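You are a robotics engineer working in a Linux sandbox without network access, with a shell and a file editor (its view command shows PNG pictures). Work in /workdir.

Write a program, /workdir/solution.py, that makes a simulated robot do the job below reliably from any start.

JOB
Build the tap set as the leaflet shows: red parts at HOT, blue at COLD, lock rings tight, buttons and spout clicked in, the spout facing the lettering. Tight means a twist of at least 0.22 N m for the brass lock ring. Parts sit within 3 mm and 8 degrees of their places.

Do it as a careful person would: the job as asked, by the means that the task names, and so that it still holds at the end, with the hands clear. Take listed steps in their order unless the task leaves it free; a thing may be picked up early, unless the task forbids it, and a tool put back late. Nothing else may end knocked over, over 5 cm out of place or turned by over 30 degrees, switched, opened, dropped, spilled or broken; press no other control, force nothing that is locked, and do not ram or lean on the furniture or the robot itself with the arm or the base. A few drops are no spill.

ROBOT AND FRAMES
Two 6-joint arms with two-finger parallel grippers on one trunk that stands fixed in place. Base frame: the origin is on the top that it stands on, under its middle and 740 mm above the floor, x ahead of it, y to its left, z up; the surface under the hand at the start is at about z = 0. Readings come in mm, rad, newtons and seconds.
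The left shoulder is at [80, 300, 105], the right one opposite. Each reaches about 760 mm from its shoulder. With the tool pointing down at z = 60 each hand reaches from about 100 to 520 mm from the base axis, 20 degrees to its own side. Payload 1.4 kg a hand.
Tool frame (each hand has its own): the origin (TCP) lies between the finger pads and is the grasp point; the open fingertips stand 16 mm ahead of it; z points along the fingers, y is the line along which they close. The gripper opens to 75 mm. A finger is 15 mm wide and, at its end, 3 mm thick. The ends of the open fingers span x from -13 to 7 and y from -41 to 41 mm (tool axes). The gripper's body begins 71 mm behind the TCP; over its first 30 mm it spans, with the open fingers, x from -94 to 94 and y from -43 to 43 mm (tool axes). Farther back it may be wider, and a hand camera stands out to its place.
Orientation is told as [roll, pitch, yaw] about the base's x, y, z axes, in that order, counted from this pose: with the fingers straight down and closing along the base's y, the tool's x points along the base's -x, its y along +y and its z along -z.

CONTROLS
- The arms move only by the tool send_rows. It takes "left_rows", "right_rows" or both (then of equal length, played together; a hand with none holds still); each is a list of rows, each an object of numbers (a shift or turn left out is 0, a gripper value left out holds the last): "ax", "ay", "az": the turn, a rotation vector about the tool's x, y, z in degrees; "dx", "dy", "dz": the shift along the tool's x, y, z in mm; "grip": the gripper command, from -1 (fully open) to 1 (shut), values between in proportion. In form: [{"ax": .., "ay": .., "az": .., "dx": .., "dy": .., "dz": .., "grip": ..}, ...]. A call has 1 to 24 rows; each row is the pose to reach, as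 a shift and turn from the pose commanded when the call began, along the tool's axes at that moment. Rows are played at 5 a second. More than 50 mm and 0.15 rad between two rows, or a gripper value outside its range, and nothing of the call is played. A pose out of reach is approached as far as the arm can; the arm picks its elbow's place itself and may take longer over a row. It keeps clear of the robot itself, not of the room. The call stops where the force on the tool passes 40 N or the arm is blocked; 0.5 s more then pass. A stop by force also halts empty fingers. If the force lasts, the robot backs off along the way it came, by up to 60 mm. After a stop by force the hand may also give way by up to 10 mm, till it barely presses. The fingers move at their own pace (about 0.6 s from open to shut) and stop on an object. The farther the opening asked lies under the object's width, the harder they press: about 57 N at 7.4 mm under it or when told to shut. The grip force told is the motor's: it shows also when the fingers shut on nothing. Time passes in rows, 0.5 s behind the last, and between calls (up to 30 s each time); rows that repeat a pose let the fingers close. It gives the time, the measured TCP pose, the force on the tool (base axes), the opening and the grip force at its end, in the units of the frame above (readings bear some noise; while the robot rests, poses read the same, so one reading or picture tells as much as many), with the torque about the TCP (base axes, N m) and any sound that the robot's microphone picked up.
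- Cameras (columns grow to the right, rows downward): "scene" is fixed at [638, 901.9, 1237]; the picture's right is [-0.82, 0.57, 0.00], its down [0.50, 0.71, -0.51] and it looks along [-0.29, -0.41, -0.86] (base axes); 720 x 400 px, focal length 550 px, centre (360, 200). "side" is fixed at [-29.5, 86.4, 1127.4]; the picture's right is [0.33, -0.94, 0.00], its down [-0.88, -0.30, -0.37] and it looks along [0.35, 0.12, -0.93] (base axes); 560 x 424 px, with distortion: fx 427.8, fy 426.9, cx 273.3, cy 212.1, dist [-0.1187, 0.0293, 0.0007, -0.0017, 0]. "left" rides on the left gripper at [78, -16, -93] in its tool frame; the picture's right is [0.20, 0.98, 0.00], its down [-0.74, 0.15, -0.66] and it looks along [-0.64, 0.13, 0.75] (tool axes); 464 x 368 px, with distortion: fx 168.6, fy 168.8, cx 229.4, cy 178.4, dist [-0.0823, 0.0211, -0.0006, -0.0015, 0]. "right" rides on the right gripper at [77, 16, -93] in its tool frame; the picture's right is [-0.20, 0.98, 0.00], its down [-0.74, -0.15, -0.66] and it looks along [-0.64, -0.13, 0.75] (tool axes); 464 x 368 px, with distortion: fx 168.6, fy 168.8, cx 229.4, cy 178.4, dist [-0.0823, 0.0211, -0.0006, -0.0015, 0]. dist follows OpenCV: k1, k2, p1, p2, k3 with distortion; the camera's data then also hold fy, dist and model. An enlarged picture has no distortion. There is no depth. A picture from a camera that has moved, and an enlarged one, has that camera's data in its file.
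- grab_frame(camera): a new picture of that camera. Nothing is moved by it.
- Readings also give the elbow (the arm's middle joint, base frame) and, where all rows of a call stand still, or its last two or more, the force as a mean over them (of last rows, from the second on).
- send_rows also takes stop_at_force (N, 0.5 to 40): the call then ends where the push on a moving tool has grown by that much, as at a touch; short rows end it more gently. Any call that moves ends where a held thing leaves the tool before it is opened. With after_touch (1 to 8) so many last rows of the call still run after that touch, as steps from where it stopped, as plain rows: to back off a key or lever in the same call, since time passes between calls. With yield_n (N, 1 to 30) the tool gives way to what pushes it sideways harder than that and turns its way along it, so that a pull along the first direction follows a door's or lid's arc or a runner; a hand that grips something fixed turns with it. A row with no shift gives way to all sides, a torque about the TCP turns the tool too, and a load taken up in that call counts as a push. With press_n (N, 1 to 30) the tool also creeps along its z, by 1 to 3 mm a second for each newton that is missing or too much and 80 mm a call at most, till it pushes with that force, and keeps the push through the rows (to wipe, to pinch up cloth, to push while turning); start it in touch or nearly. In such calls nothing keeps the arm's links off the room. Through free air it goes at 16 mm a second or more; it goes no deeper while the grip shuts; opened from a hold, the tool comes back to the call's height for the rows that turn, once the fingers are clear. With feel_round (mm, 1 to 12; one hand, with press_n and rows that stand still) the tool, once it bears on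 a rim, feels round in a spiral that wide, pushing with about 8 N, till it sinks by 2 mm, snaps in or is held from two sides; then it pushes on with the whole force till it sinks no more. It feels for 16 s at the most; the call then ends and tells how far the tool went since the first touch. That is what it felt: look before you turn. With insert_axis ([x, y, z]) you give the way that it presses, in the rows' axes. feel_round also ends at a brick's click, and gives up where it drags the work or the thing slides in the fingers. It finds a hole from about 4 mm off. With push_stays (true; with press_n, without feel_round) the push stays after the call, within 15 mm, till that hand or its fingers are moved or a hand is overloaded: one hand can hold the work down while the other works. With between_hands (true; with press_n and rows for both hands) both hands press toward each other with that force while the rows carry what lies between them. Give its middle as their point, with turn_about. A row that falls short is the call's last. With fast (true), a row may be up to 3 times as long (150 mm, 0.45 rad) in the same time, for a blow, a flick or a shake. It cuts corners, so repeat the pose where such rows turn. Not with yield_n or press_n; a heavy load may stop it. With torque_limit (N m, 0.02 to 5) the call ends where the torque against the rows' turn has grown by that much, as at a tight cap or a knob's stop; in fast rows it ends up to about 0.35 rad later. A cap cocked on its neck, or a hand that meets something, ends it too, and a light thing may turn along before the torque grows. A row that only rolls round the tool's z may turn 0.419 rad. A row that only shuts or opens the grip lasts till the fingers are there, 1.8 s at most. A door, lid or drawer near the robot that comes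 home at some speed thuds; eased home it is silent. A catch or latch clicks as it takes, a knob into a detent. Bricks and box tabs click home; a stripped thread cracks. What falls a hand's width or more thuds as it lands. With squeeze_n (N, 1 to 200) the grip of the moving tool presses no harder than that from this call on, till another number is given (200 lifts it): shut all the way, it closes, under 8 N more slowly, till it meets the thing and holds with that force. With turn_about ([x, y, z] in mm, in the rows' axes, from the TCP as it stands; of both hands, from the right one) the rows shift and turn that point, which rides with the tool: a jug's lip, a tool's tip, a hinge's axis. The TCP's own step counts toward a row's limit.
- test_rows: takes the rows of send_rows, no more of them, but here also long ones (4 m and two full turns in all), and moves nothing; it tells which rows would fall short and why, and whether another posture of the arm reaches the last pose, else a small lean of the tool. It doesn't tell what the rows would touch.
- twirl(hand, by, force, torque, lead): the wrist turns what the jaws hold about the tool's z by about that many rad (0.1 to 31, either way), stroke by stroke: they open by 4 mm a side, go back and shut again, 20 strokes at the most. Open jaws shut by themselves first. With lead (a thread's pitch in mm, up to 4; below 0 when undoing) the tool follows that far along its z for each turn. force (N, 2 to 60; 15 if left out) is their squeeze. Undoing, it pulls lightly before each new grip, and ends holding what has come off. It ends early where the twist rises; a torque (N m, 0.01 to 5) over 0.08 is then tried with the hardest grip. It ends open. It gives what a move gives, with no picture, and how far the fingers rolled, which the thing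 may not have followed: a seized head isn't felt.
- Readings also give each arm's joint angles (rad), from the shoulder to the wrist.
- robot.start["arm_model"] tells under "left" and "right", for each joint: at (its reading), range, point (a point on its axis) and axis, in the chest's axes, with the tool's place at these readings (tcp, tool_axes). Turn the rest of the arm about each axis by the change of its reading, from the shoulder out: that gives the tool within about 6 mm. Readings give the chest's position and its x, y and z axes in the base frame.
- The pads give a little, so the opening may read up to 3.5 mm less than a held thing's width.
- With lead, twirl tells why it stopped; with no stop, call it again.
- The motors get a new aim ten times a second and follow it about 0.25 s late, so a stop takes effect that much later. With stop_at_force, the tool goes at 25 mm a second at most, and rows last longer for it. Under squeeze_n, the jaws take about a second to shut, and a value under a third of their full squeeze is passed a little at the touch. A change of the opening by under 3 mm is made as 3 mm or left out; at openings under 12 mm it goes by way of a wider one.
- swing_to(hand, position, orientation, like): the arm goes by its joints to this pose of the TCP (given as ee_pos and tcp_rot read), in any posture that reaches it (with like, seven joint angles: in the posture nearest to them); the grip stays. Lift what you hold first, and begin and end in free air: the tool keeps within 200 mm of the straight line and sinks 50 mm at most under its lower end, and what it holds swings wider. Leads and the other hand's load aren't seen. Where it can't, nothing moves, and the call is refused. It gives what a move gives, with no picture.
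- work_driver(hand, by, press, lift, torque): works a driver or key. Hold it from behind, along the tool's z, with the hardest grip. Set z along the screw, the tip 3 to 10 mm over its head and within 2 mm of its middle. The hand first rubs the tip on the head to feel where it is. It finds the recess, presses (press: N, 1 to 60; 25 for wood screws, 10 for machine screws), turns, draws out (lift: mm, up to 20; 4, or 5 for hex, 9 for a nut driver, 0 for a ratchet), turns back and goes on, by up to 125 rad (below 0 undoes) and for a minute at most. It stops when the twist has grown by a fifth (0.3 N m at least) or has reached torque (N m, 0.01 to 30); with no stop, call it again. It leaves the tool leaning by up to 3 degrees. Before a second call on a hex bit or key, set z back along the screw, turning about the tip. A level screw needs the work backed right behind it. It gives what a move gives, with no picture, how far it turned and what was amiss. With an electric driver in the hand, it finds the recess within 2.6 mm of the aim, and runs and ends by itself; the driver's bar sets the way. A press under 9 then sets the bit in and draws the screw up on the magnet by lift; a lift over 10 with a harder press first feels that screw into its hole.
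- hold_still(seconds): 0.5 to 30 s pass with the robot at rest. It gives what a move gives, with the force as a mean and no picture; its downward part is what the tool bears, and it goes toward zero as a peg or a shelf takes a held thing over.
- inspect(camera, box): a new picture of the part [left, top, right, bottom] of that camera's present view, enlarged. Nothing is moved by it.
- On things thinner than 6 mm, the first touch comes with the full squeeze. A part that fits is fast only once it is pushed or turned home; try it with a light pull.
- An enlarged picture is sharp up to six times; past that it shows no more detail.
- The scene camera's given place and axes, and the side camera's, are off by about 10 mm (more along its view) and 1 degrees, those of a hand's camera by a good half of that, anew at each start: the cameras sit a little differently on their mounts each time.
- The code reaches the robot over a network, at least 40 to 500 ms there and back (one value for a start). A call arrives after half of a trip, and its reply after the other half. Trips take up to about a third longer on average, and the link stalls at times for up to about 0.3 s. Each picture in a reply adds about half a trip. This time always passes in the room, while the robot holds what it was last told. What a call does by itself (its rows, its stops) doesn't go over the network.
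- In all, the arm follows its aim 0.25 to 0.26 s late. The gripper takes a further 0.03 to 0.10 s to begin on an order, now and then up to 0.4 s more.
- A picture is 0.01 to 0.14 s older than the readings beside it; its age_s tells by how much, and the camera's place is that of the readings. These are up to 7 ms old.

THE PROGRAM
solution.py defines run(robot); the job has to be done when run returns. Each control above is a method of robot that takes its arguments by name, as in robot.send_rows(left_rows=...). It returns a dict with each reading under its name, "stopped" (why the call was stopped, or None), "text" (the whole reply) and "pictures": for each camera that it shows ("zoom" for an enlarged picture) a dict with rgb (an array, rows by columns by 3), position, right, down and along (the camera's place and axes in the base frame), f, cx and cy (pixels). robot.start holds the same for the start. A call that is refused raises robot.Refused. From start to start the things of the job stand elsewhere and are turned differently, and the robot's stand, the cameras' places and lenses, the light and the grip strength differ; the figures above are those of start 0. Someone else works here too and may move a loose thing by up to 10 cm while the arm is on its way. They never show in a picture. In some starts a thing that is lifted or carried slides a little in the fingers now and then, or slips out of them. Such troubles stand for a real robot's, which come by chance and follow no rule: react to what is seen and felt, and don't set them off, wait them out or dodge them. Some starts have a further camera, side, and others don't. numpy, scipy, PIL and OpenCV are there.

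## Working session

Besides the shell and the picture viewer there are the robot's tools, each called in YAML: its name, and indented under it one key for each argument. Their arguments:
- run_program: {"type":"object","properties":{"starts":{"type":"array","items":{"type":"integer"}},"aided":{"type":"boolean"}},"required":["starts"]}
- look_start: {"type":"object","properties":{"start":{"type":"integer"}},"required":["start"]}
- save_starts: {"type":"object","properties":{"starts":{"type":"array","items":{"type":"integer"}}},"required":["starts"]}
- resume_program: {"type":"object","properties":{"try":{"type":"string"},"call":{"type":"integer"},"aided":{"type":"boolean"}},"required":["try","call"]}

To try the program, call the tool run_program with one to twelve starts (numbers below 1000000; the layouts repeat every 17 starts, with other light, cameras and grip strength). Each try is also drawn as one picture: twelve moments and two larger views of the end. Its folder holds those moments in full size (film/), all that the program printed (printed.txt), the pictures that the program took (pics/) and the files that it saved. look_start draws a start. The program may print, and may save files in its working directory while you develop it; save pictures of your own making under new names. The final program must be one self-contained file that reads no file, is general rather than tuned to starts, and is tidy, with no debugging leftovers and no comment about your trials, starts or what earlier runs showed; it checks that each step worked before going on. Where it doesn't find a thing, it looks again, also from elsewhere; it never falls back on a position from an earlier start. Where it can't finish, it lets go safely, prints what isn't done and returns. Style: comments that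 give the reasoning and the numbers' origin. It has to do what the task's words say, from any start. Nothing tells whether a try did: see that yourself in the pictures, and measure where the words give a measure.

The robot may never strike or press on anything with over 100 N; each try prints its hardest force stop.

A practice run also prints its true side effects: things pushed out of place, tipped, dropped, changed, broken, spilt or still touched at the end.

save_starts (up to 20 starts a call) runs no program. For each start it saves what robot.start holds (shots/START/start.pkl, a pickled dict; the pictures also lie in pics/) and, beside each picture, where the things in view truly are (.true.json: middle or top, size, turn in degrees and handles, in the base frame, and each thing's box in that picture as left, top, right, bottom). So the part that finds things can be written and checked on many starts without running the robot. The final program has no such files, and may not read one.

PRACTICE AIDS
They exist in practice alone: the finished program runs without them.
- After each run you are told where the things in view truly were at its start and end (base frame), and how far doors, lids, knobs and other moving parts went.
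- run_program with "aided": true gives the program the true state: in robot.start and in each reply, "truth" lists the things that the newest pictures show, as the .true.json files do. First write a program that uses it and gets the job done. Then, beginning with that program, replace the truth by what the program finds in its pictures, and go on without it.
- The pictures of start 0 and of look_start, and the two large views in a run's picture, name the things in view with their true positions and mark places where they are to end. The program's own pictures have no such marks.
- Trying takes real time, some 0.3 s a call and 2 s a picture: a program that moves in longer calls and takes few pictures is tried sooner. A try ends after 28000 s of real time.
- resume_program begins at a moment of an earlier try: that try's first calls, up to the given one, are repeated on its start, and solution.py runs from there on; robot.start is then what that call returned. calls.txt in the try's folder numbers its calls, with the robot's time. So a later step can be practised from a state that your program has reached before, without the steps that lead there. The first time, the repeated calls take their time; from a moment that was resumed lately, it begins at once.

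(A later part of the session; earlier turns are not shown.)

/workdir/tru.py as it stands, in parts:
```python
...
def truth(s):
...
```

View /workdir/view/a.png

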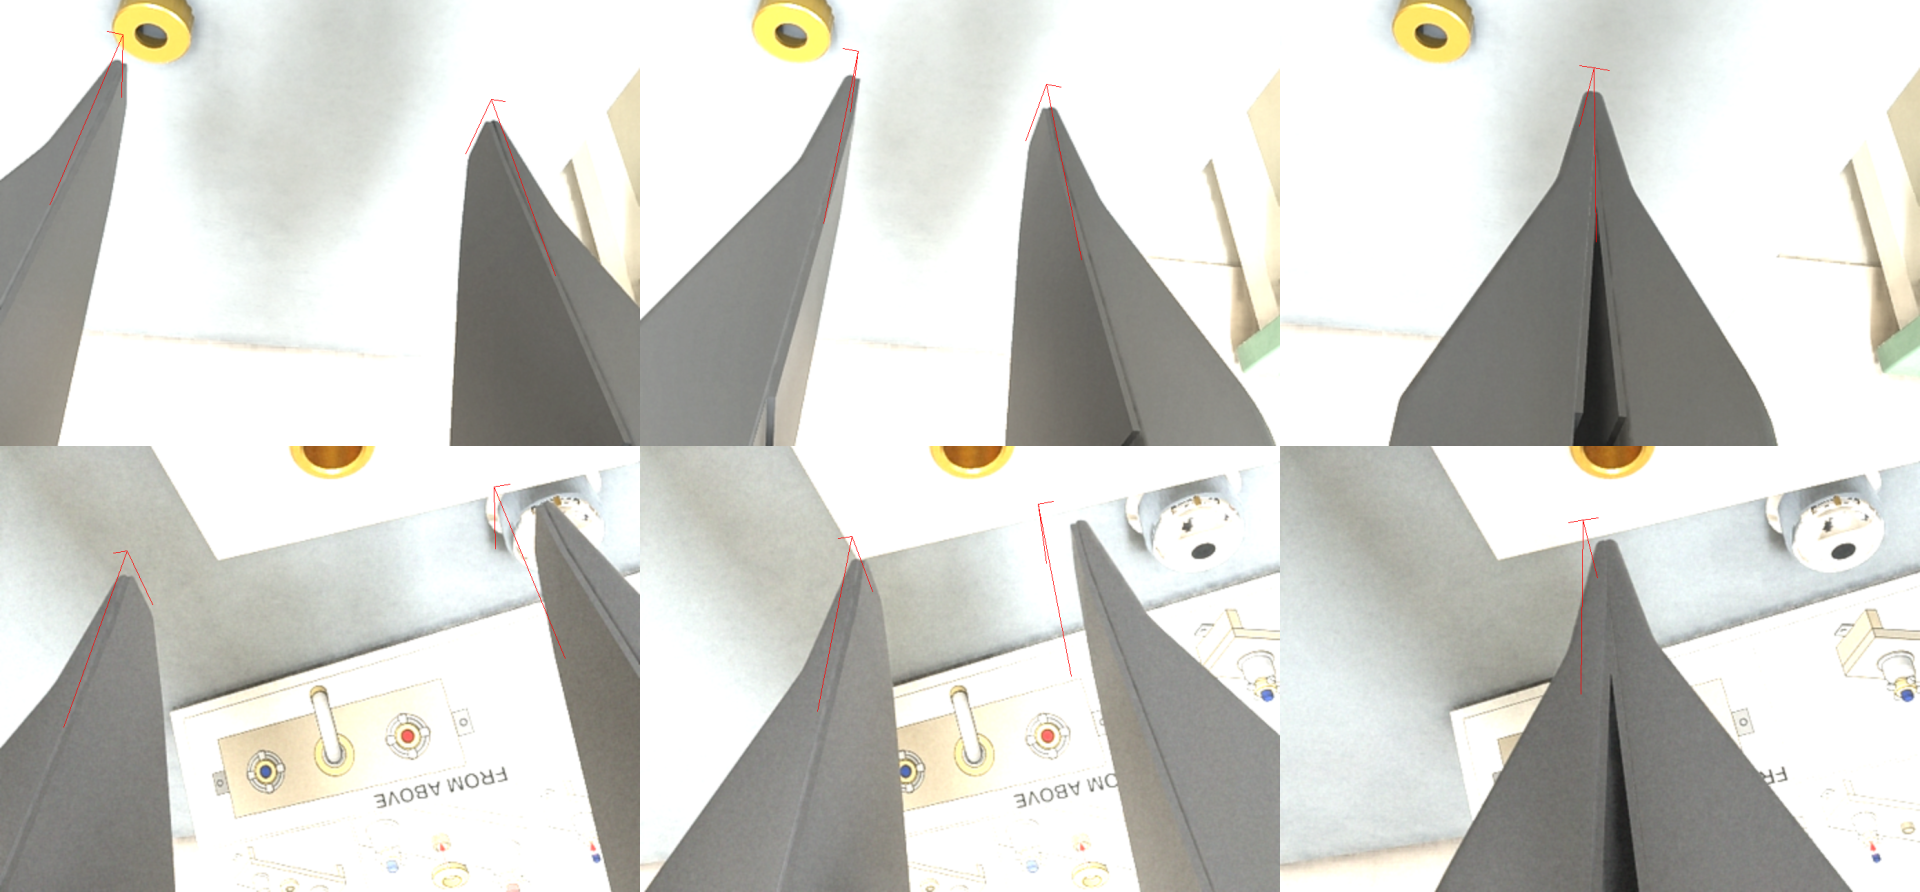

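```bash
cd /workdir; ls; ls dev src runs; cat src/a_core.py
```

```text
dev
pics
runs
shots
solution.py
src
start0
tru.py
view
dev:
__pycache__
build.py
cal1.pkl
cal1.py
cal2.py
cal3.py
fake.py
kin.py
lib0.py
mont.py
tap.py

runs:
002_start2
003_start2
004_start2
005_start12
006_start12
007_start12
008_start12
009_start0
009_start1
009_start2
009_start3
009_start4
009_start5
009_start6
009_start7
009_start8

src:
a_core.py
import cv2
import numpy as np
from scipy.optimize import least_squares
from scipy.spatial.transform import Rotation

# ----------------------------------------------------------------------------------------------
# Poses: 4 x 4 matrices, in mm. Most helpers also take stacks of them.
# ----------------------------------------------------------------------------------------------

DOWN = np.diag([-1.0, 1.0, -1.0, 1.0])      # the tool at roll = pitch = yaw = 0


def shift(x=0.0, y=0.0, z=0.0):
    x, y, z = np.broadcast_arrays(x, y, z)
    T = np.tile(np.eye(4), x.shape + (1, 1))
    T[..., 0, 3], T[..., 1, 3], T[..., 2, 3] = x, y, z
    return T


def turn(axis, degrees):
    a = np.radians(degrees)
    i, j = {'x': (1, 2), 'y': (2, 0), 'z': (0, 1)}[axis]
    T = np.tile(np.eye(4), np.shape(a) + (1, 1))
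    T[..., i, i] = T[..., j, j] = np.cos(a)
    T[..., j, i], T[..., i, j] = np.sin(a), -np.sin(a)
    return T


def step(v):
    """The pose for a shift v[:3] in mm and a rotation vector v[3:] in degrees."""
    T = shift(*v[:3])
    T[:3, :3] = Rotation.from_rotvec(np.radians(v[3:])).as_matrix()
    return T


def gap(A, B):
    """The step that leads from A to B, along A's axes."""
    D = inv(A) @ B
    return np.r_[D[:3, 3], np.degrees(Rotation.from_matrix(D[:3, :3]).as_rotvec())]


def carry(T, points):
    return np.asarray(points, float) @ np.swapaxes(T[..., :3, :3], -1, -2) + (
        T[..., None, :3, 3] if T.ndim > 2 else T[:3, 3])


def unit(v):
    return v / (norm(v, axis=-1, keepdims=True) + 1e-12)


def heading(v):
    return np.degrees(np.arctan2(v[..., 1], v[..., 0]))


def wrap(degrees, period=360.0):
    return (degrees + period / 2) % period - period / 2


def angle(a, b):
    return np.degrees(np.arccos(np.clip(np.sum(unit(a) * unit(b), axis=-1), -1, 1)))


def line(A, B, stride=25.0, twist=6.0):
    """Poses on the straight way from A (left out) to B, at most stride mm or twist degrees apart."""
    d = gap(A, B)
    n = int(max(1, np.ceil(norm(d[:3]) / stride), np.ceil(norm(d[3:]) / twist)))
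    return np.array([A @ step(d * k / n) for k in range(1, n + 1)])


def tool_at(point, facing, lean=0.0):
    """The tool with its fingers leaning from straight down toward the heading 'facing'."""
    point = np.asarray(point, float)
    return shift(*np.moveaxis(point, -1, 0)) @ turn('z', facing) @ turn('y', -np.asarray(lean)) @ DOWN


inv = np.linalg.inv
norm = np.linalg.norm
UP = np.array([0.0, 0.0, 1.0])


class Trouble(Exception):
    """A step did not work; the text says what was seen or felt."""


# ----------------------------------------------------------------------------------------------
# Pictures
# ----------------------------------------------------------------------------------------------

def camera_pose(picture):
    T = shift(*picture['position'])
    T[:3, :3] = Rotation.from_matrix(np.c_[picture['right'], picture['down'], picture['along']]).as_matrix()
    return T


class View:
    """A picture. That of a hand's camera keeps the arm's reading, so its place follows the calibration."""

    def __init__(self, picture, arm=None):
        self.rgb = picture['rgb']
        self.size = np.array(self.rgb.shape[1::-1])
        self.focal = np.array([picture['f'], picture.get('fy', picture['f'])])
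        self.centre = np.array([picture['cx'], picture['cy']])
        self.dist = np.array(picture.get('dist', np.zeros(5)), float)
        self.arm, self.pose = arm, camera_pose(picture)
        if arm:
            self.read = self.pose @ inv(arm.told_mount)
            self.opening = arm.opening
            self.update()

    def update(self):
        self.hand = self.arm.true_pose(self.read)
        self.pose = self.hand @ self.arm.mount

    @property
    def eye(self):
        return self.pose[:3, 3]

    def project(self, points):
        """Pixels of points in the base frame; far outside the picture for those out of view."""
        X = (points - self.eye) @ self.pose[:3, :3]
        xy = X[..., :2] / np.maximum(X[..., 2:], 1e-3)
        r2 = np.sum(xy * xy, axis=-1, keepdims=True)
        xy = np.where(r2 < 6.0, xy, 50.0)       # the lens formula folds back beyond the field of view
        if self.dist.any():
            k1, k2, p1, p2, k3 = self.dist
            r2, x, y = np.minimum(r2, 6.0), xy[..., :1], xy[..., 1:]
            xy = xy * (1 + r2 * (k1 + r2 * (k2 + r2 * k3))) + np.concatenate(
                [2 * p1 * x * y + p2 * (r2 + 2 * x * x), p1 * (r2 + 2 * y * y) + 2 * p2 * x * y], axis=-1)
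        return xy * self.focal + self.centre

    def inside(self, pixels, border=3):
        return np.all((pixels >= border) & (pixels <= self.size - 1 - border), axis=-1)

    def rays(self, pixels):
        pixels = np.asarray(pixels, float)
        xy = ((pixels - self.centre) / self.focal).reshape(-1, 1, 2)
        if self.dist.any():
            xy = cv2.undistortPointsIter(xy, np.eye(3), self.dist, None, None, (cv2.TERM_CRITERIA_COUNT, 20, 0))
        d = np.c_[xy.reshape(-1, 2), np.ones(len(xy))] @ self.pose[:3, :3].T
        return unit(d).reshape(pixels.shape[:-1] + (3,))

    def at_height(self, pixels, z):
        d = self.rays(pixels)
        return self.eye + d * ((z - self.eye[2]) / np.minimum(d[..., 2:], -1e-3))

    def scale(self, point):
        """Pixels a millimetre at this point."""
        return self.focal[0] / max((point - self.eye) @ self.pose[:3, 2], 10.0)


# ----------------------------------------------------------------------------------------------
# The arms
# ----------------------------------------------------------------------------------------------

class Link:
    """The robot, with the newest of all its readings."""

    def __init__(self, robot):
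        self.robot, self.readings = robot, dict(robot.start)

    def call(self, control, **arguments):
        reply = getattr(self.robot, control)(**arguments)
        self.readings.update(reply)
        return reply


class Arm:
    """Kinematics, calibration and moves of one arm. Poses are true ones unless they are called 'read'.

    Joint angles, in degrees, are: heading, shoulder, elbow, wrist pitch, wrist swing, wrist roll.
    """

    def __init__(self, link, name):
        self.link, self.name = link, name
        start = link.robot.start
        model = start['arm_model'][name]
        used = [i for i, (low, high) in enumerate(model['range']) if high > low]
        points = np.array(model['point'])[used] + start['chest position']
        axes = unit(np.array(model['axis'])[used])
        tool = shift(*(np.array(model['tcp']) + start['chest position']))
        tool[:3, :3] = Rotation.from_matrix(np.array(model['tool_axes']).T).as_matrix()
        # The last two axes meet in the wrist's centre, so the joints can be solved in closed form.
        wrist = points[4] + axes[4] * ((points[5] - points[4]) @ axes[4])
        self.base = np.r_[points[0][:2], points[1][2]]
        self.shoulder = norm(points[1] - self.base)
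        self.links = [norm(points[2] - points[1]), norm(points[3] - points[2]), norm(wrist - points[3])]
        self.wrist = carry(inv(tool), wrist)
        at = self.joints(tool)
        sense = np.sign(np.sum(self.chain(at)[2] * axes, axis=1))
        room = np.degrees(np.array(model['range'])[used] - np.array(model['at'])[used, None])
        self.limits = np.sort(at[:, None] + sense[:, None] * room, axis=1)
        self.side = np.sign(self.base[1])
        self.command = self.read
        self.told_mount = inv(self.read) @ camera_pose(start['pictures'][name])
        self.set_errors(np.zeros(16))

    # -- kinematics

    def chain(self, q):
        """The tool's pose, and a point on each joint's axis and that axis."""
        q = np.moveaxis(np.asarray(q, float), -1, 0)
        frames = [shift(*self.base) @ turn('z', q[0])]
        frames.append(frames[-1] @ shift(x=self.shoulder) @ turn('y', q[1]))
        frames.append(frames[-1] @ shift(z=self.links[0]) @ turn('y', q[2]))
        frames.append(frames[-1] @ shift(z=self.links[1]) @ turn('y', q[3]))
        frames.append(frames[-1] @ shift(z=self.links[2]) @ turn('x', q[4]))
        frames.append(frames[-1] @ turn('z', q[5]))
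        points = np.stack([f[..., :3, 3] for f in frames], axis=-2)
        axes = np.stack([f[..., :3, k] for f, k in zip(frames, (2, 1, 1, 1, 0, 2))], axis=-2)
        return frames[-1] @ shift(*-self.wrist), points, axes

    def joints(self, T):
        """The joint angles for a pose, elbow up; NaN beyond the arm's length."""
        centre = T[..., :3, :3] @ self.wrist + T[..., :3, 3] - self.base
        first = heading(centre)
        R = turn('z', -first) @ T
        pitch = np.arctan2(R[..., 0, 2], R[..., 2, 2]) % (2 * np.pi)
        swing = -np.arcsin(np.clip(R[..., 1, 2], -1, 1))
        roll = np.arctan2(R[..., 1, 0], R[..., 1, 1])
        upper, fore, hand = self.links
        out = norm(centre[..., :2], axis=-1) - self.shoulder - hand * np.sin(pitch)
        high = centre[..., 2] - hand * np.cos(pitch)
        with np.errstate(invalid='ignore'):
            elbow = np.arccos((out ** 2 + high ** 2 - upper ** 2 - fore ** 2) / (2 * upper * fore))
        shoulder = np.arctan2(out, high) - np.arctan2(fore * np.sin(elbow), upper + fore * np.cos(elbow))
        rest = np.degrees([shoulder, elbow, pitch - shoulder - elbow, swing, roll])
        return np.stack([first, *rest], axis=-1)

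    def room(self, T):
        """Degrees that the motor nearest to its end has left in this true pose; below 0 out of reach."""
        q = self.joints(T)
        q = q - self.joint_errors(q)
        return np.nan_to_num(np.minimum(q - self.limits[:, 0], self.limits[:, 1] - q).min(axis=-1), nan=-90.0)

    # -- calibration

    def set_errors(self, errors):
        """Six of the camera's mount, the six motors' zeros, and the give of four joints under weight."""
        self.errors = errors
        self.mount = self.told_mount @ step(errors[:6])

    def joint_errors(self, q):
        # A joint gives in proportion to the weight's lever about it. The masses (kg) of upper arm,
        # forearm, wrist and gripper are rough: their scale goes into the fitted give (degrees a N m).
        tool, points, axes = self.chain(q)
        masses = ((1.2, (points[..., 1, :] + points[..., 2, :]) / 2, 2), (1.0, (points[..., 2, :] + points[..., 3, :]) / 2, 3),
                  (0.4, points[..., 4, :], 4), (0.9, points[..., 5, :] + 70 * tool[..., :3, 2], 6))
        torque = np.zeros(np.shape(q))
        for kg, centre, carried_by in masses:
            lever = np.cross(centre[..., None, :] - points, -UP)
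            torque += kg * 9.81e-3 * np.sum(lever * axes, axis=-1) * (np.arange(6) < carried_by)
        return self.errors[6:12] + np.r_[0, self.errors[12:16], 0] * torque

    def true_pose(self, read):
        q = self.joints(read)
        return self.chain(q + self.joint_errors(q))[0]

    def read_pose(self, true):
        q = self.joints(true)
        return self.chain(q - self.joint_errors(q - self.joint_errors(q)))[0]

    # -- readings

    @property
    def read(self):
        readings = self.link.readings
        T = shift(*readings[self.name + '_ee_pos'])
        T[:3, :3] = Rotation.from_euler('xyz', readings[self.name + '_tcp_rot']).as_matrix()
        return T @ DOWN

    @property
    def pose(self):
        return self.true_pose(self.read)

    @property
    def opening(self):
        return self.link.readings[self.name + '_opening']

    def look(self):
        return View(self.link.call('grab_frame', camera=self.name)['pictures'][self.name], self)

    def zoom(self, box):
        reply = self.link.call('inspect', camera=self.name, box=[int(round(v)) for v in box])
        return View(reply['pictures']['zoom'], self)

    # -- moves

    def play(self, reads, **options):
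        """Command these read poses, one a row. Returns the last reply; a stop ends the rows."""
        for first in range(0, len(reads), 24):
            part = reads[first:first + 24]
            rows = [dict(zip(('dx', 'dy', 'dz', 'ax', 'ay', 'az'), map(float, gap(self.command, T)))) for T in part]
            reply = self.link.call('send_rows', **{self.name + '_rows': rows}, **options)
            self.command = part[-1]
            if reply['stopped'] or any('out of reach' in key for key in reply):
                self.command = self.read
                raise Trouble('the %s arm stopped: %s' % (self.name, reply['stopped'] or 'out of reach'))
        return reply

    def follow(self, poses, rest=2):
        """Go through true poses, then let the soft joints come to rest for some rows."""
        reads, last = [], self.command
        for T in self.read_pose(np.asarray(poses)):
            reads.extend(line(last, T, 45.0, 8.0))      # a row may be 50 mm and 8.6 degrees long
            last = T
        return self.play(reads + [last] * rest)

    def joint_way(self, A, B, stride=35.0):
        """Poses from A to B with all joints turning evenly, which stays within their ranges."""
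        a, b = self.joints(A), self.joints(B)
        coarse = self.chain(np.linspace(a, b, 6))[0]
        length = sum(max(norm(d[:3]) / stride, norm(d[3:]) / 7.0) for d in map(gap, coarse[:-1], coarse[1:]))
        return self.chain(np.linspace(a, b, int(length) + 2)[1:])[0]

    def set_grip(self, opening, **options):
        row = {'grip': float(np.clip(1 - 2 * opening / 75.0, -1, 1))}
        return self.link.call('send_rows', **{self.name + '_rows': [row, row]}, **options)

    def around(self, facing, reach, z, lean, spin=0.0):
        """A pose given from this arm's base; headings count toward the arm's own side."""
        a = np.radians(facing * self.side)
        point = [self.base[0] + reach * np.cos(a), self.base[1] + reach * np.sin(a), z]
        return tool_at(point, (facing + spin) * self.side, lean)
```

```bash
cd /workdir; cat solution.py; cat dev/fake.py dev/mont.py dev/build.py tru.py; cat dev/cal3.py
```

```text
import sys,pickle; sys.path.insert(0,'/workdir/dev')
from tap import *
STOPS=[(-50,220,230,30,0),(-55,180,180,12,-10),(0,180,180,12,0),(0,230,230,30,0),(50,230,230,30,0),(60,180,180,12,0),(115,180,180,12,0),(95,230,230,30,0)]
def run(robot):
    L=Link(robot); arms=[Arm(L,h) for h in ('left','right')]; D=[]
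    for a in arms:
        T=a.pose; a.follow(line(T,shift(z=45)@T@turn('y',-10)),0)
        a.follow(a.joint_way(a.pose,a.around(0,230,230,30)))
    for a in arms:
        for st in STOPS:
            try: a.follow(a.joint_way(a.pose,a.around(*st)),3)
            except Trouble as e: print(st,e,[ (k,v) for k,v in L.readings.items() if 'out of' in k])
            pics=[L.call('grab_frame',camera=a.name)['pictures'][a.name]]
            for box in ([0,0,240,190],[224,0,464,190]): pics.append(L.call('inspect',camera=a.name,box=box)['pictures']['zoom'])
            if st==STOPS[3] or st==STOPS[2]: pics.append(L.call('inspect',camera=a.name,box=[152,120,312,250])['pictures']['zoom'])
            D.append((a.name,a.opening,pics))
    pickle.dump((dict(robot.start),D),open('survey.pkl','wb'))
import pickle,types
def fake(s):
    d=pickle.load(open(f'/workdir/shots/{s}/start.pkl','rb')) if isinstance(s,int) else s
    return types.SimpleNamespace(start=d)
import sys,cv2,numpy as np,os
def mont(files,out,cols=3,w=464,flip=False,label=True):
    ims=[]
    for f in files:
        im=cv2.imread(f) if isinstance(f,str) else f
        if flip: im=im[::-1,::-1].copy()
        im=cv2.resize(im,(w,int(im.shape[0]*w/im.shape[1])),interpolation=cv2.INTER_AREA if im.shape[1]>w else cv2.INTER_CUBIC)
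        if label and isinstance(f,str): cv2.putText(im,os.path.basename(f)[:-4],(3,12),0,0.42,(0,255,255),1)
        ims.append(im)
    H=max(i.shape[0] for i in ims)
    ims=[np.pad(i,((0,H-i.shape[0]),(0,0),(0,0))) for i in ims]
    while len(ims)%cols: ims.append(ims[0]*0)
    cv2.imwrite(out,np.vstack([np.hstack(ims[i:i+cols]) for i in range(0,len(ims),cols)]))
if __name__=='__main__':
    a=sys.argv[1:]; flip=a[0]=='-f'
    if flip: a=a[1:]
    mont(a[2:],'/workdir/view/a.png',int(a[0]),int(a[1]),flip)
import glob
open('/workdir/dev/tap.py','w').write('\n\n'.join(open(f).read() for f in sorted(glob.glob('/workdir/src/*.py'))))
import json,glob,pickle
def truth(s):
    out=[]
    for c in ['scene','side','left','right']:
        try: t=json.load(open(f'/workdir/shots/{s}/pics/000_{c}.true.json'))['things']
        except FileNotFoundError: continue
        for x in t:
            if not any(y['name']==x['name'] and y['centre']==x['centre'] for y in out): out.append(x)
    return sorted(out,key=lambda x:x['name'])
from cal1 import *
np.set_printoptions(suppress=True,linewidth=200,precision=2)
D=pickle.load(open('/workdir/runs/006_start12/cal.pkl','rb')); d,out,st=pickle.load(open('cal1.pkl','rb'))
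s0=pickle.load(open('/workdir/shots/12/start.pkl','rb')); K=Kin(s0['arm_model']['right'],np.array([0,0,105.]))
Q=np.array([e['s']['right_joint angles'] for e in D])[:,[0,1,3,4,5,6]]
P=np.array([e['s']['right_ee_pos'] for e in D]); RR=np.array([rpy2R(e['s']['right_tcp_rot']) for e in D])
cams=[Cam(e['pics'][0]) for e in D]
m=np.array([np.r_[R.T@(c.o-p),Rot.from_matrix(R.T@c.R).as_rotvec(degrees=True)] for c,p,R in zip(cams,P,RR)]); print('mount',m.mean(0),m.std(0))
e=np.array([np.r_[K.fk(q)[0]-p,Rot.from_matrix(K.fk(q)[1]@R.T).as_rotvec(degrees=True)] for q,p,R in zip(Q,P,RR)]); print('fk-read',e.mean(0),e.std(0))
F=[K.fk(q,True) for q in Q]
def tau(f):
    p,R,Pt,A=f; cm=[(Pt[1]+Pt[2])/2,(Pt[2]+Pt[3])/2,Pt[4],p-R[:,2]*110]; ms=[1.2,1.0,0.4,0.9]; first=[1,2,3,5]
    return np.array([sum(A[j]@np.cross(c-Pt[j],[0,0,-9.81*mm])/1000 for c,mm,fi in zip(cm,ms,first) if fi>=j) for j in range(6)])
TAU=np.array([tau(f) for f in F]); print('tau',TAU.mean(0),TAU.std(0))
DQ=np.sign(np.diff(Q,axis=0,prepend=Q[:1]))
def model(x,i,basis):
    p,R,Pt,A=F[i]; dq=np.radians(basis[i]@x[13:]); 
    p2,R2=K.fk(Q[i]+dq); dR=R2@R.T; c=cams[i]
    Rc=dR@c.R@Rot.from_rotvec(x[0:3],degrees=True).as_matrix(); o=p2+(P[i]-p)+dR@(c.o-P[i]+RR[i]@x[3:6])
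    Rd=Rot.from_rotvec(x[6:9],degrees=True).as_matrix()
    Rm,tm=out[i]
    return np.r_[Rot.from_matrix(Rc@Rm@Rd.T).as_rotvec(degrees=True)*4,(o+Rc@tm*(1+x[12]/100)-x[9:12])]
I=np.eye(6)
def B(*terms): return [np.hstack([t(i) for t in terms]) for i in range(50)]
off=lambda i:I[:,1:5]
flex=lambda i:np.diag(TAU[i])[:,1:5]
lash=lambda i:np.diag(DQ[i])
gain=lambda i:np.diag(Q[i]-Q.mean(0))
sgn=lambda i:np.diag(np.tanh(TAU[i]/0.03))[:,3:5]
for name,b in dict(none=B(lambda i:I[:,:0]),off=B(off),flex=B(off,flex),lash=B(off,lash),gain=B(off,gain),flexlash=B(off,flex,lash),all=B(off,flex,lash,gain,sgn)).items():
    x0=np.zeros(13+b[0].shape[1]);x0[8]=4.4;x0[9:12]=[328,-195,66]
    s=least_squares(lambda x:np.concatenate([model(x,i,b) for i in range(50)]+[x[13:]*0.05]),x0,loss='soft_l1')
    r=s.fun[:300].reshape(50,6); print(name,'rms deg',r[:,:3].std(0)/4,'mm',r[:,3:].std(0)); print('   mount',s.x[:6],'deck',s.x[6:13],'\n   ',s.x[13:])
```

View /workdir/start0/pics/000_scene.png

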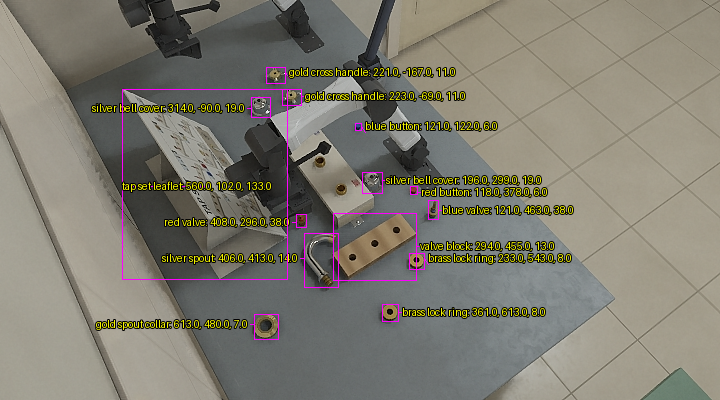

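```bash
cd /workdir; ls runs/005_start12 runs/005_start12/pics | head -60; python3 -c "
from tru import *
for x in truth(12): print(x)
"; cat dev/cal1.py
```

```text
runs/005_start12:
calls.txt
film
film.png
pics
printed.txt
solution.py
z_blue_button_0.png
z_blue_button_1.png
z_blue_valve_0.png
z_blue_valve_1.png
z_brass_lock_ring_0.png
z_brass_lock_ring_1.png
z_gold_cross_handle_0.png
z_gold_cross_handle_1.png
z_gold_spout_collar_0.png
z_gold_spout_collar_1.png
z_red_button_0.png
z_red_button_1.png
z_red_valve_0.png
z_red_valve_1.png
z_silver_bell_cover_0.png
z_silver_bell_cover_1.png
z_silver_spout_0.png
z_silver_spout_1.png
z_valve_block_0.png
z_valve_block_1.png

runs/005_start12/pics:
000_left.json
000_left.png
000_right.json
000_right.png
000_scene.json
000_scene.png
000_side.json
000_side.png
007_left.json
007_left.png
008_zoom.json
008_zoom.png
010_left.json
010_left.png
011_zoom.json
011_zoom.png
018_right.json
018_right.png
019_zoom.json
019_zoom.png
022_right.json
022_right.png
023_zoom.json
023_zoom.png
027_right.json
027_right.png
028_zoom.json
028_zoom.png
031_right.json
031_right.png
032_zoom.json
{'name': 'blue button', 'centre': [235.0, -171.0, 6.0], 'size': [17.0, 17.0, 12.0], 'yaw': -6.0, 'tilt': 0, 'foot_top_z': [0.0, 13.0], 'box': [352, 203, 358, 211]}
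{'name': 'blue valve', 'centre': [184.0, -67.0, 38.0], 'size': [25.0, 25.0, 76.0], 'yaw': 91.0, 'tilt': 0, 'foot_top_z': [0.0, 76.0], 'box': [309, 213, 319, 226]}
{'name': 'brass lock ring', 'centre': [180.0, 238.0, 8.0], 'size': [36.0, 36.0, 16.0], 'yaw': 177.0, 'tilt': 0, 'foot_top_z': [0.0, 16.0], 'box': [194, 206, 208, 221]}
{'name': 'brass lock ring', 'centre': [413.0, 236.0, 8.0], 'size': [36.0, 36.0, 16.0], 'yaw': -59.0, 'tilt': 0, 'foot_top_z': [0.0, 16.0], 'box': [210, 128, 224, 141]}
{'name': 'gold cross handle', 'centre': [411.0, -645.0, 11.0], 'size': [57.0, 57.0, 22.0], 'yaw': 105.0, 'tilt': 0, 'foot_top_z': [0.0, 22.0], 'box': [522, 150, 543, 170]}
{'name': 'gold cross handle', 'centre': [315.0, -560.0, 11.0], 'size': [57.0, 57.0, 22.0], 'yaw': 59.0, 'tilt': 0, 'foot_top_z': [0.0, 22.0], 'box': [491, 181, 511, 199]}
{'name': 'gold spout collar', 'centre': [163.0, 66.0, 7.0], 'size': [54.0, 54.0, 14.0], 'yaw': -89.0, 'tilt': 0, 'foot_top_z': [0.0, 14.0], 'box': [253, 215, 274, 236]}
{'name': 'red button', 'centre': [185.0, -18.0, 6.0], 'size': [17.0, 17.0, 12.0], 'yaw': 175.0, 'tilt': 0, 'foot_top_z': [0.0, 13.0], 'box': [293, 216, 300, 224]}
{'name': 'red valve', 'centre': [312.0, 143.0, 38.0], 'size': [25.0, 25.0, 76.0], 'yaw': -12.0, 'tilt': 0, 'foot_top_z': [0.0, 76.0], 'box': [238, 160, 247, 175]}
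{'name': 'silver bell cover', 'centre': [295.0, -435.0, 19.0], 'size': [54.0, 54.0, 38.0], 'yaw': -76.0, 'tilt': 0, 'foot_top_z': [0.0, 38.0], 'box': [443, 184, 464, 204]}
{'name': 'silver bell cover', 'centre': [450.0, -219.0, 19.0], 'size': [54.0, 54.0, 38.0], 'yaw': -100.0, 'tilt': 0, 'foot_top_z': [0.0, 38.0], 'box': [369, 125, 388, 145]}
{'name': 'silver spout', 'centre': [454.0, 78.0, 14.0], 'size': [33.0, 108.0, 133.0], 'yaw': 164.0, 'tilt': 93, 'foot_top_z': [-7.0, 35.0], 'box': [249, 105, 296, 141]}
{'name': 'tap set leaflet', 'centre': [631.0, -249.0, 133.0], 'size': [420.0, 193.0, 265.0], 'yaw': -81.0, 'tilt': 0, 'foot_top_z': [0.0, 265.0], 'box': [314, 1, 481, 115]}
{'name': 'valve block', 'centre': [342.0, 69.0, 13.0], 'size': [70.0, 200.0, 26.0], 'yaw': -92.0, 'tilt': 0, 'foot_top_z': [0.0, 26.0], 'box': [251, 126, 291, 199]}
import sys; sys.path.insert(0,'/workdir/dev')
from lib0 import *
from scipy.optimize import least_squares
def prj(c,X):
    x=X[:,:2]/X[:,2:]
    if c.d.any():
        k1,k2,p1,p2,k3=c.d; r2=(x*x).sum(1,keepdims=True); a,b=x[:,:1],x[:,1:]
        x=x*(1+k1*r2+k2*r2*r2)+np.hstack([2*p1*a*b+p2*(r2+2*a*a),p1*(r2+2*b*b)+2*p2*a*b])
    return x*[c.K[0,0],c.K[1,1]]+c.K[:2,2]
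# dims: L,W,T(slab),S,r,h,xoff,legdepth ; deck frame z=0 at top, x away from lettering
def deck_edges(d,eye):
    L,W,T,S,r,h,xo,H=d; P=[];Tn=[];N=[];kind=[]
    def line(a,b,n,m):
        t=np.linspace(0.04,0.96,m)[:,None]; a=np.array(a,float);b=np.array(b,float)
        P.append(a+(b-a)*t);Tn.append(np.tile((b-a)/np.linalg.norm(b-a),(m,1)));N.append(np.tile(n,(m,1)));kind.append(np.zeros(m))
    for s in (1,-1):
        if s*eye[0]>W+10: line([s*W,-L+22,-T],[s*W,L-22,-T],[0,0,-1],50)
        elif s*eye[0]<W-2: line([s*W,-L,0],[s*W,L,0],[s,0,0],50)
        if s*eye[1]<L-2: line([-W,s*L,0],[W,s*L,0],[0,s,0],24)
    for y in (-S,0,S):
        c=np.array([xo,y,0]); e=eye-c; a0=np.arctan2(e[1],e[0]); D=np.hypot(*e[:2])
        al=np.arccos(min(1,r/D))
        for z,aa in ((h,np.linspace(al+0.15,2*np.pi-al-0.15,16)),(0,np.linspace(-al*0.8,al*0.8,10))):
            a=a0+aa; u=np.c_[np.cos(a),np.sin(a),0*a]; P.append(c+u*r+[0,0,z]);Tn.append(np.c_[-u[:,1],u[:,0],0*a]);N.append(u);kind.append(np.ones(len(a)))
        for s in (1,-1):
            a=a0+s*al;u=np.array([np.cos(a),np.sin(a),0]);z=np.linspace(0.25,0.75,4)[:,None]*h
            P.append(c+u*r+z*[0,0,1]);Tn.append(np.tile([0,0,1.],(4,1)));N.append(np.tile(u,(4,1)));kind.append(np.ones(4))
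    return np.vstack(P),np.vstack(Tn),np.vstack(N).astype(float),np.concatenate(kind).astype(int)
def feats(c):
    if not hasattr(c,'F'):
        f=cv2.GaussianBlur(c.rgb.astype(np.float32),(0,0),0.8); 
        c.F=np.dstack([f[...,0]+0.5*(f[...,0]-f[...,2]),(f[...,0]-f[...,2])/(f.sum(2)+30)*600,f.mean(2)])
    return c.F
def measure(c,R,t,E,rng):
    P,T,N,kind=E; X=P@R.T+t; ok=X[:,2]>20; X[~ok,2]=20
    uv=prj(c,X); tg=prj(c,X+T@R.T*0.1)-uv; n=np.c_[-tg[:,1],tg[:,0]]; n/=np.linalg.norm(n,axis=1)[:,None]+1e-9
    n*=np.sign((n*(prj(c,X+N@R.T*0.1)-uv)).sum(1))[:,None]
    Hh,Ww=c.rgb.shape[:2]; m=4
    ok&=(uv[:,0]>m)&(uv[:,0]<Ww-m)&(uv[:,1]>m)&(uv[:,1]<Hh-m)&(np.abs(X[:,:2]/X[:,2:]).max(1)<1.9)
    s=np.arange(-rng-4,rng+4.01,0.5); G=(uv[:,None]+n[:,None]*s[None,:,None]).astype(np.float32)
    pr=cv2.remap(feats(c),G[...,0],G[...,1],cv2.INTER_CUBIC,borderMode=cv2.BORDER_REPLICATE)
    f=np.where(kind[:,None]==0,pr[...,0],pr[...,1])
    g=f[:,6:-10]-f[:,10:-6]; ss=s[8:-8]
    lo=np.minimum(pr[:,:-16,2],pr[:,16:,2]); ref=np.percentile(feats(c)[::4,::4,2],80)
    g=g*(np.where(kind[:,None]==0,lo,pr[:,16:,2])>0.5*ref)
    g=np.where((kind[:,None]==0)&((pr[:,16:,1]>15)|(pr[:,:-16,1]>60)),0,g)
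    k=np.clip(g.argmax(1),1,len(ss)-2); i=np.arange(len(k)); a,b,cc=g[i,k-1],g[i,k],g[i,k+1]
    off=ss[k]+0.5*np.clip(0.5*(a-cc)/np.minimum(a-2*b+cc,-1e-6),-1,1)
    ok&=(b>10)&(a>0)&(cc>0)&(b>=a)&(b>=cc)
    return ok,uv+n*off[:,None],n
def resid(cams,meas,R,t,E):
    X=E[0]@R.T+t
    return np.concatenate([((prj(c,X[ok])-m[ok])*n[ok]).sum(1) for c,(ok,m,n) in zip(cams,meas)])
def fit(cams,R,t,d,rngs):
    for rng in rngs:
        E=deck_edges(d,-R.T@t); meas=[measure(c,R,t,E,rng) for c in cams]
        f=lambda x:resid(cams,meas,Rot.from_rotvec(x[:3]).as_matrix()@R,t+x[3:],E)
        s=least_squares(f,np.zeros(6),loss='cauchy',f_scale=max(0.5,rng/6),x_scale=[.01]*3+[1]*3)
        R=Rot.from_rotvec(s.x[:3]).as_matrix()@R; t=t+s.x[3:]
    return R,t,meas,s.fun
def coarse(c,R,t,d,span=7,step=1.0):
    E=deck_edges(d,-R.T@t); X=E[0]@R.T+t; Xi=(E[0]-E[2]*4)@R.T+t; Xo=(E[0]+E[2]*4)@R.T+t
    F=feats(c); best=(-1e9,None); ok=(X[:,2]>30)&(np.abs(X[:,:2]/X[:,2:]).max(1)<1.5); k=E[3][ok]
    for a in np.arange(-span,span+.1,step):
      for b in np.arange(-span,span+.1,step):
        for g in np.arange(-6,6.1,2):
            r=Rot.from_rotvec([a,b,g],degrees=True).as_matrix(); v=[]
            for Y in (Xi,Xo):
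                u=prj(c,Y[ok]@r.T).round().astype(int); u=np.clip(u,0,[463,367]); v.append(F[u[:,1],u[:,0],k])
            sc=np.clip(v[0]-v[1],-40,40).sum()
            if sc>best[0]: best=(sc,r)
    return best[1]@R,best[1]@t
if __name__=='__main__':
    D=pickle.load(open('/workdir/runs/006_start12/cal.pkl','rb'))
    d=np.array([160,54,12,100,13.5,14,0,48.]); C=np.array([383,-207,48.]); Rd=np.eye(3)
    out=[];tiles=[]
    for i,e in enumerate(D):
        cams=[Cam(p) for p in e['pics']]; c=cams[0]
        R=c.R.T@Rd; t=c.R.T@(C-c.o)
        R,t=coarse(c,R,t,d,6,1.5)
        R,t,meas,res=fit(cams[:1],R,t,d,[10,6,4])
        R,t,meas,res=fit(cams,R,t,d,[6,4,3])
        out.append((R,t)); Rw=c.R@R; 
        print(i,len(res),(np.abs(res)<1).sum(),np.median(np.abs(res)).round(2),Rot.from_matrix(Rw).as_rotvec(degrees=True).round(1),(c.o+c.R@t).round(1))
    pickle.dump((d,out),open('/workdir/dev/cal1.pkl','wb'))
```

```bash
cd /workdir; python3 dev/mont.py 4 400 runs/005_start12/z_{blue_valve,red_valve,brass_lock_ring,gold_cross_handle,gold_spout_collar,silver_bell_cover,silver_spout,red_button}_{0,1}.png
```

```text
(no output)
```

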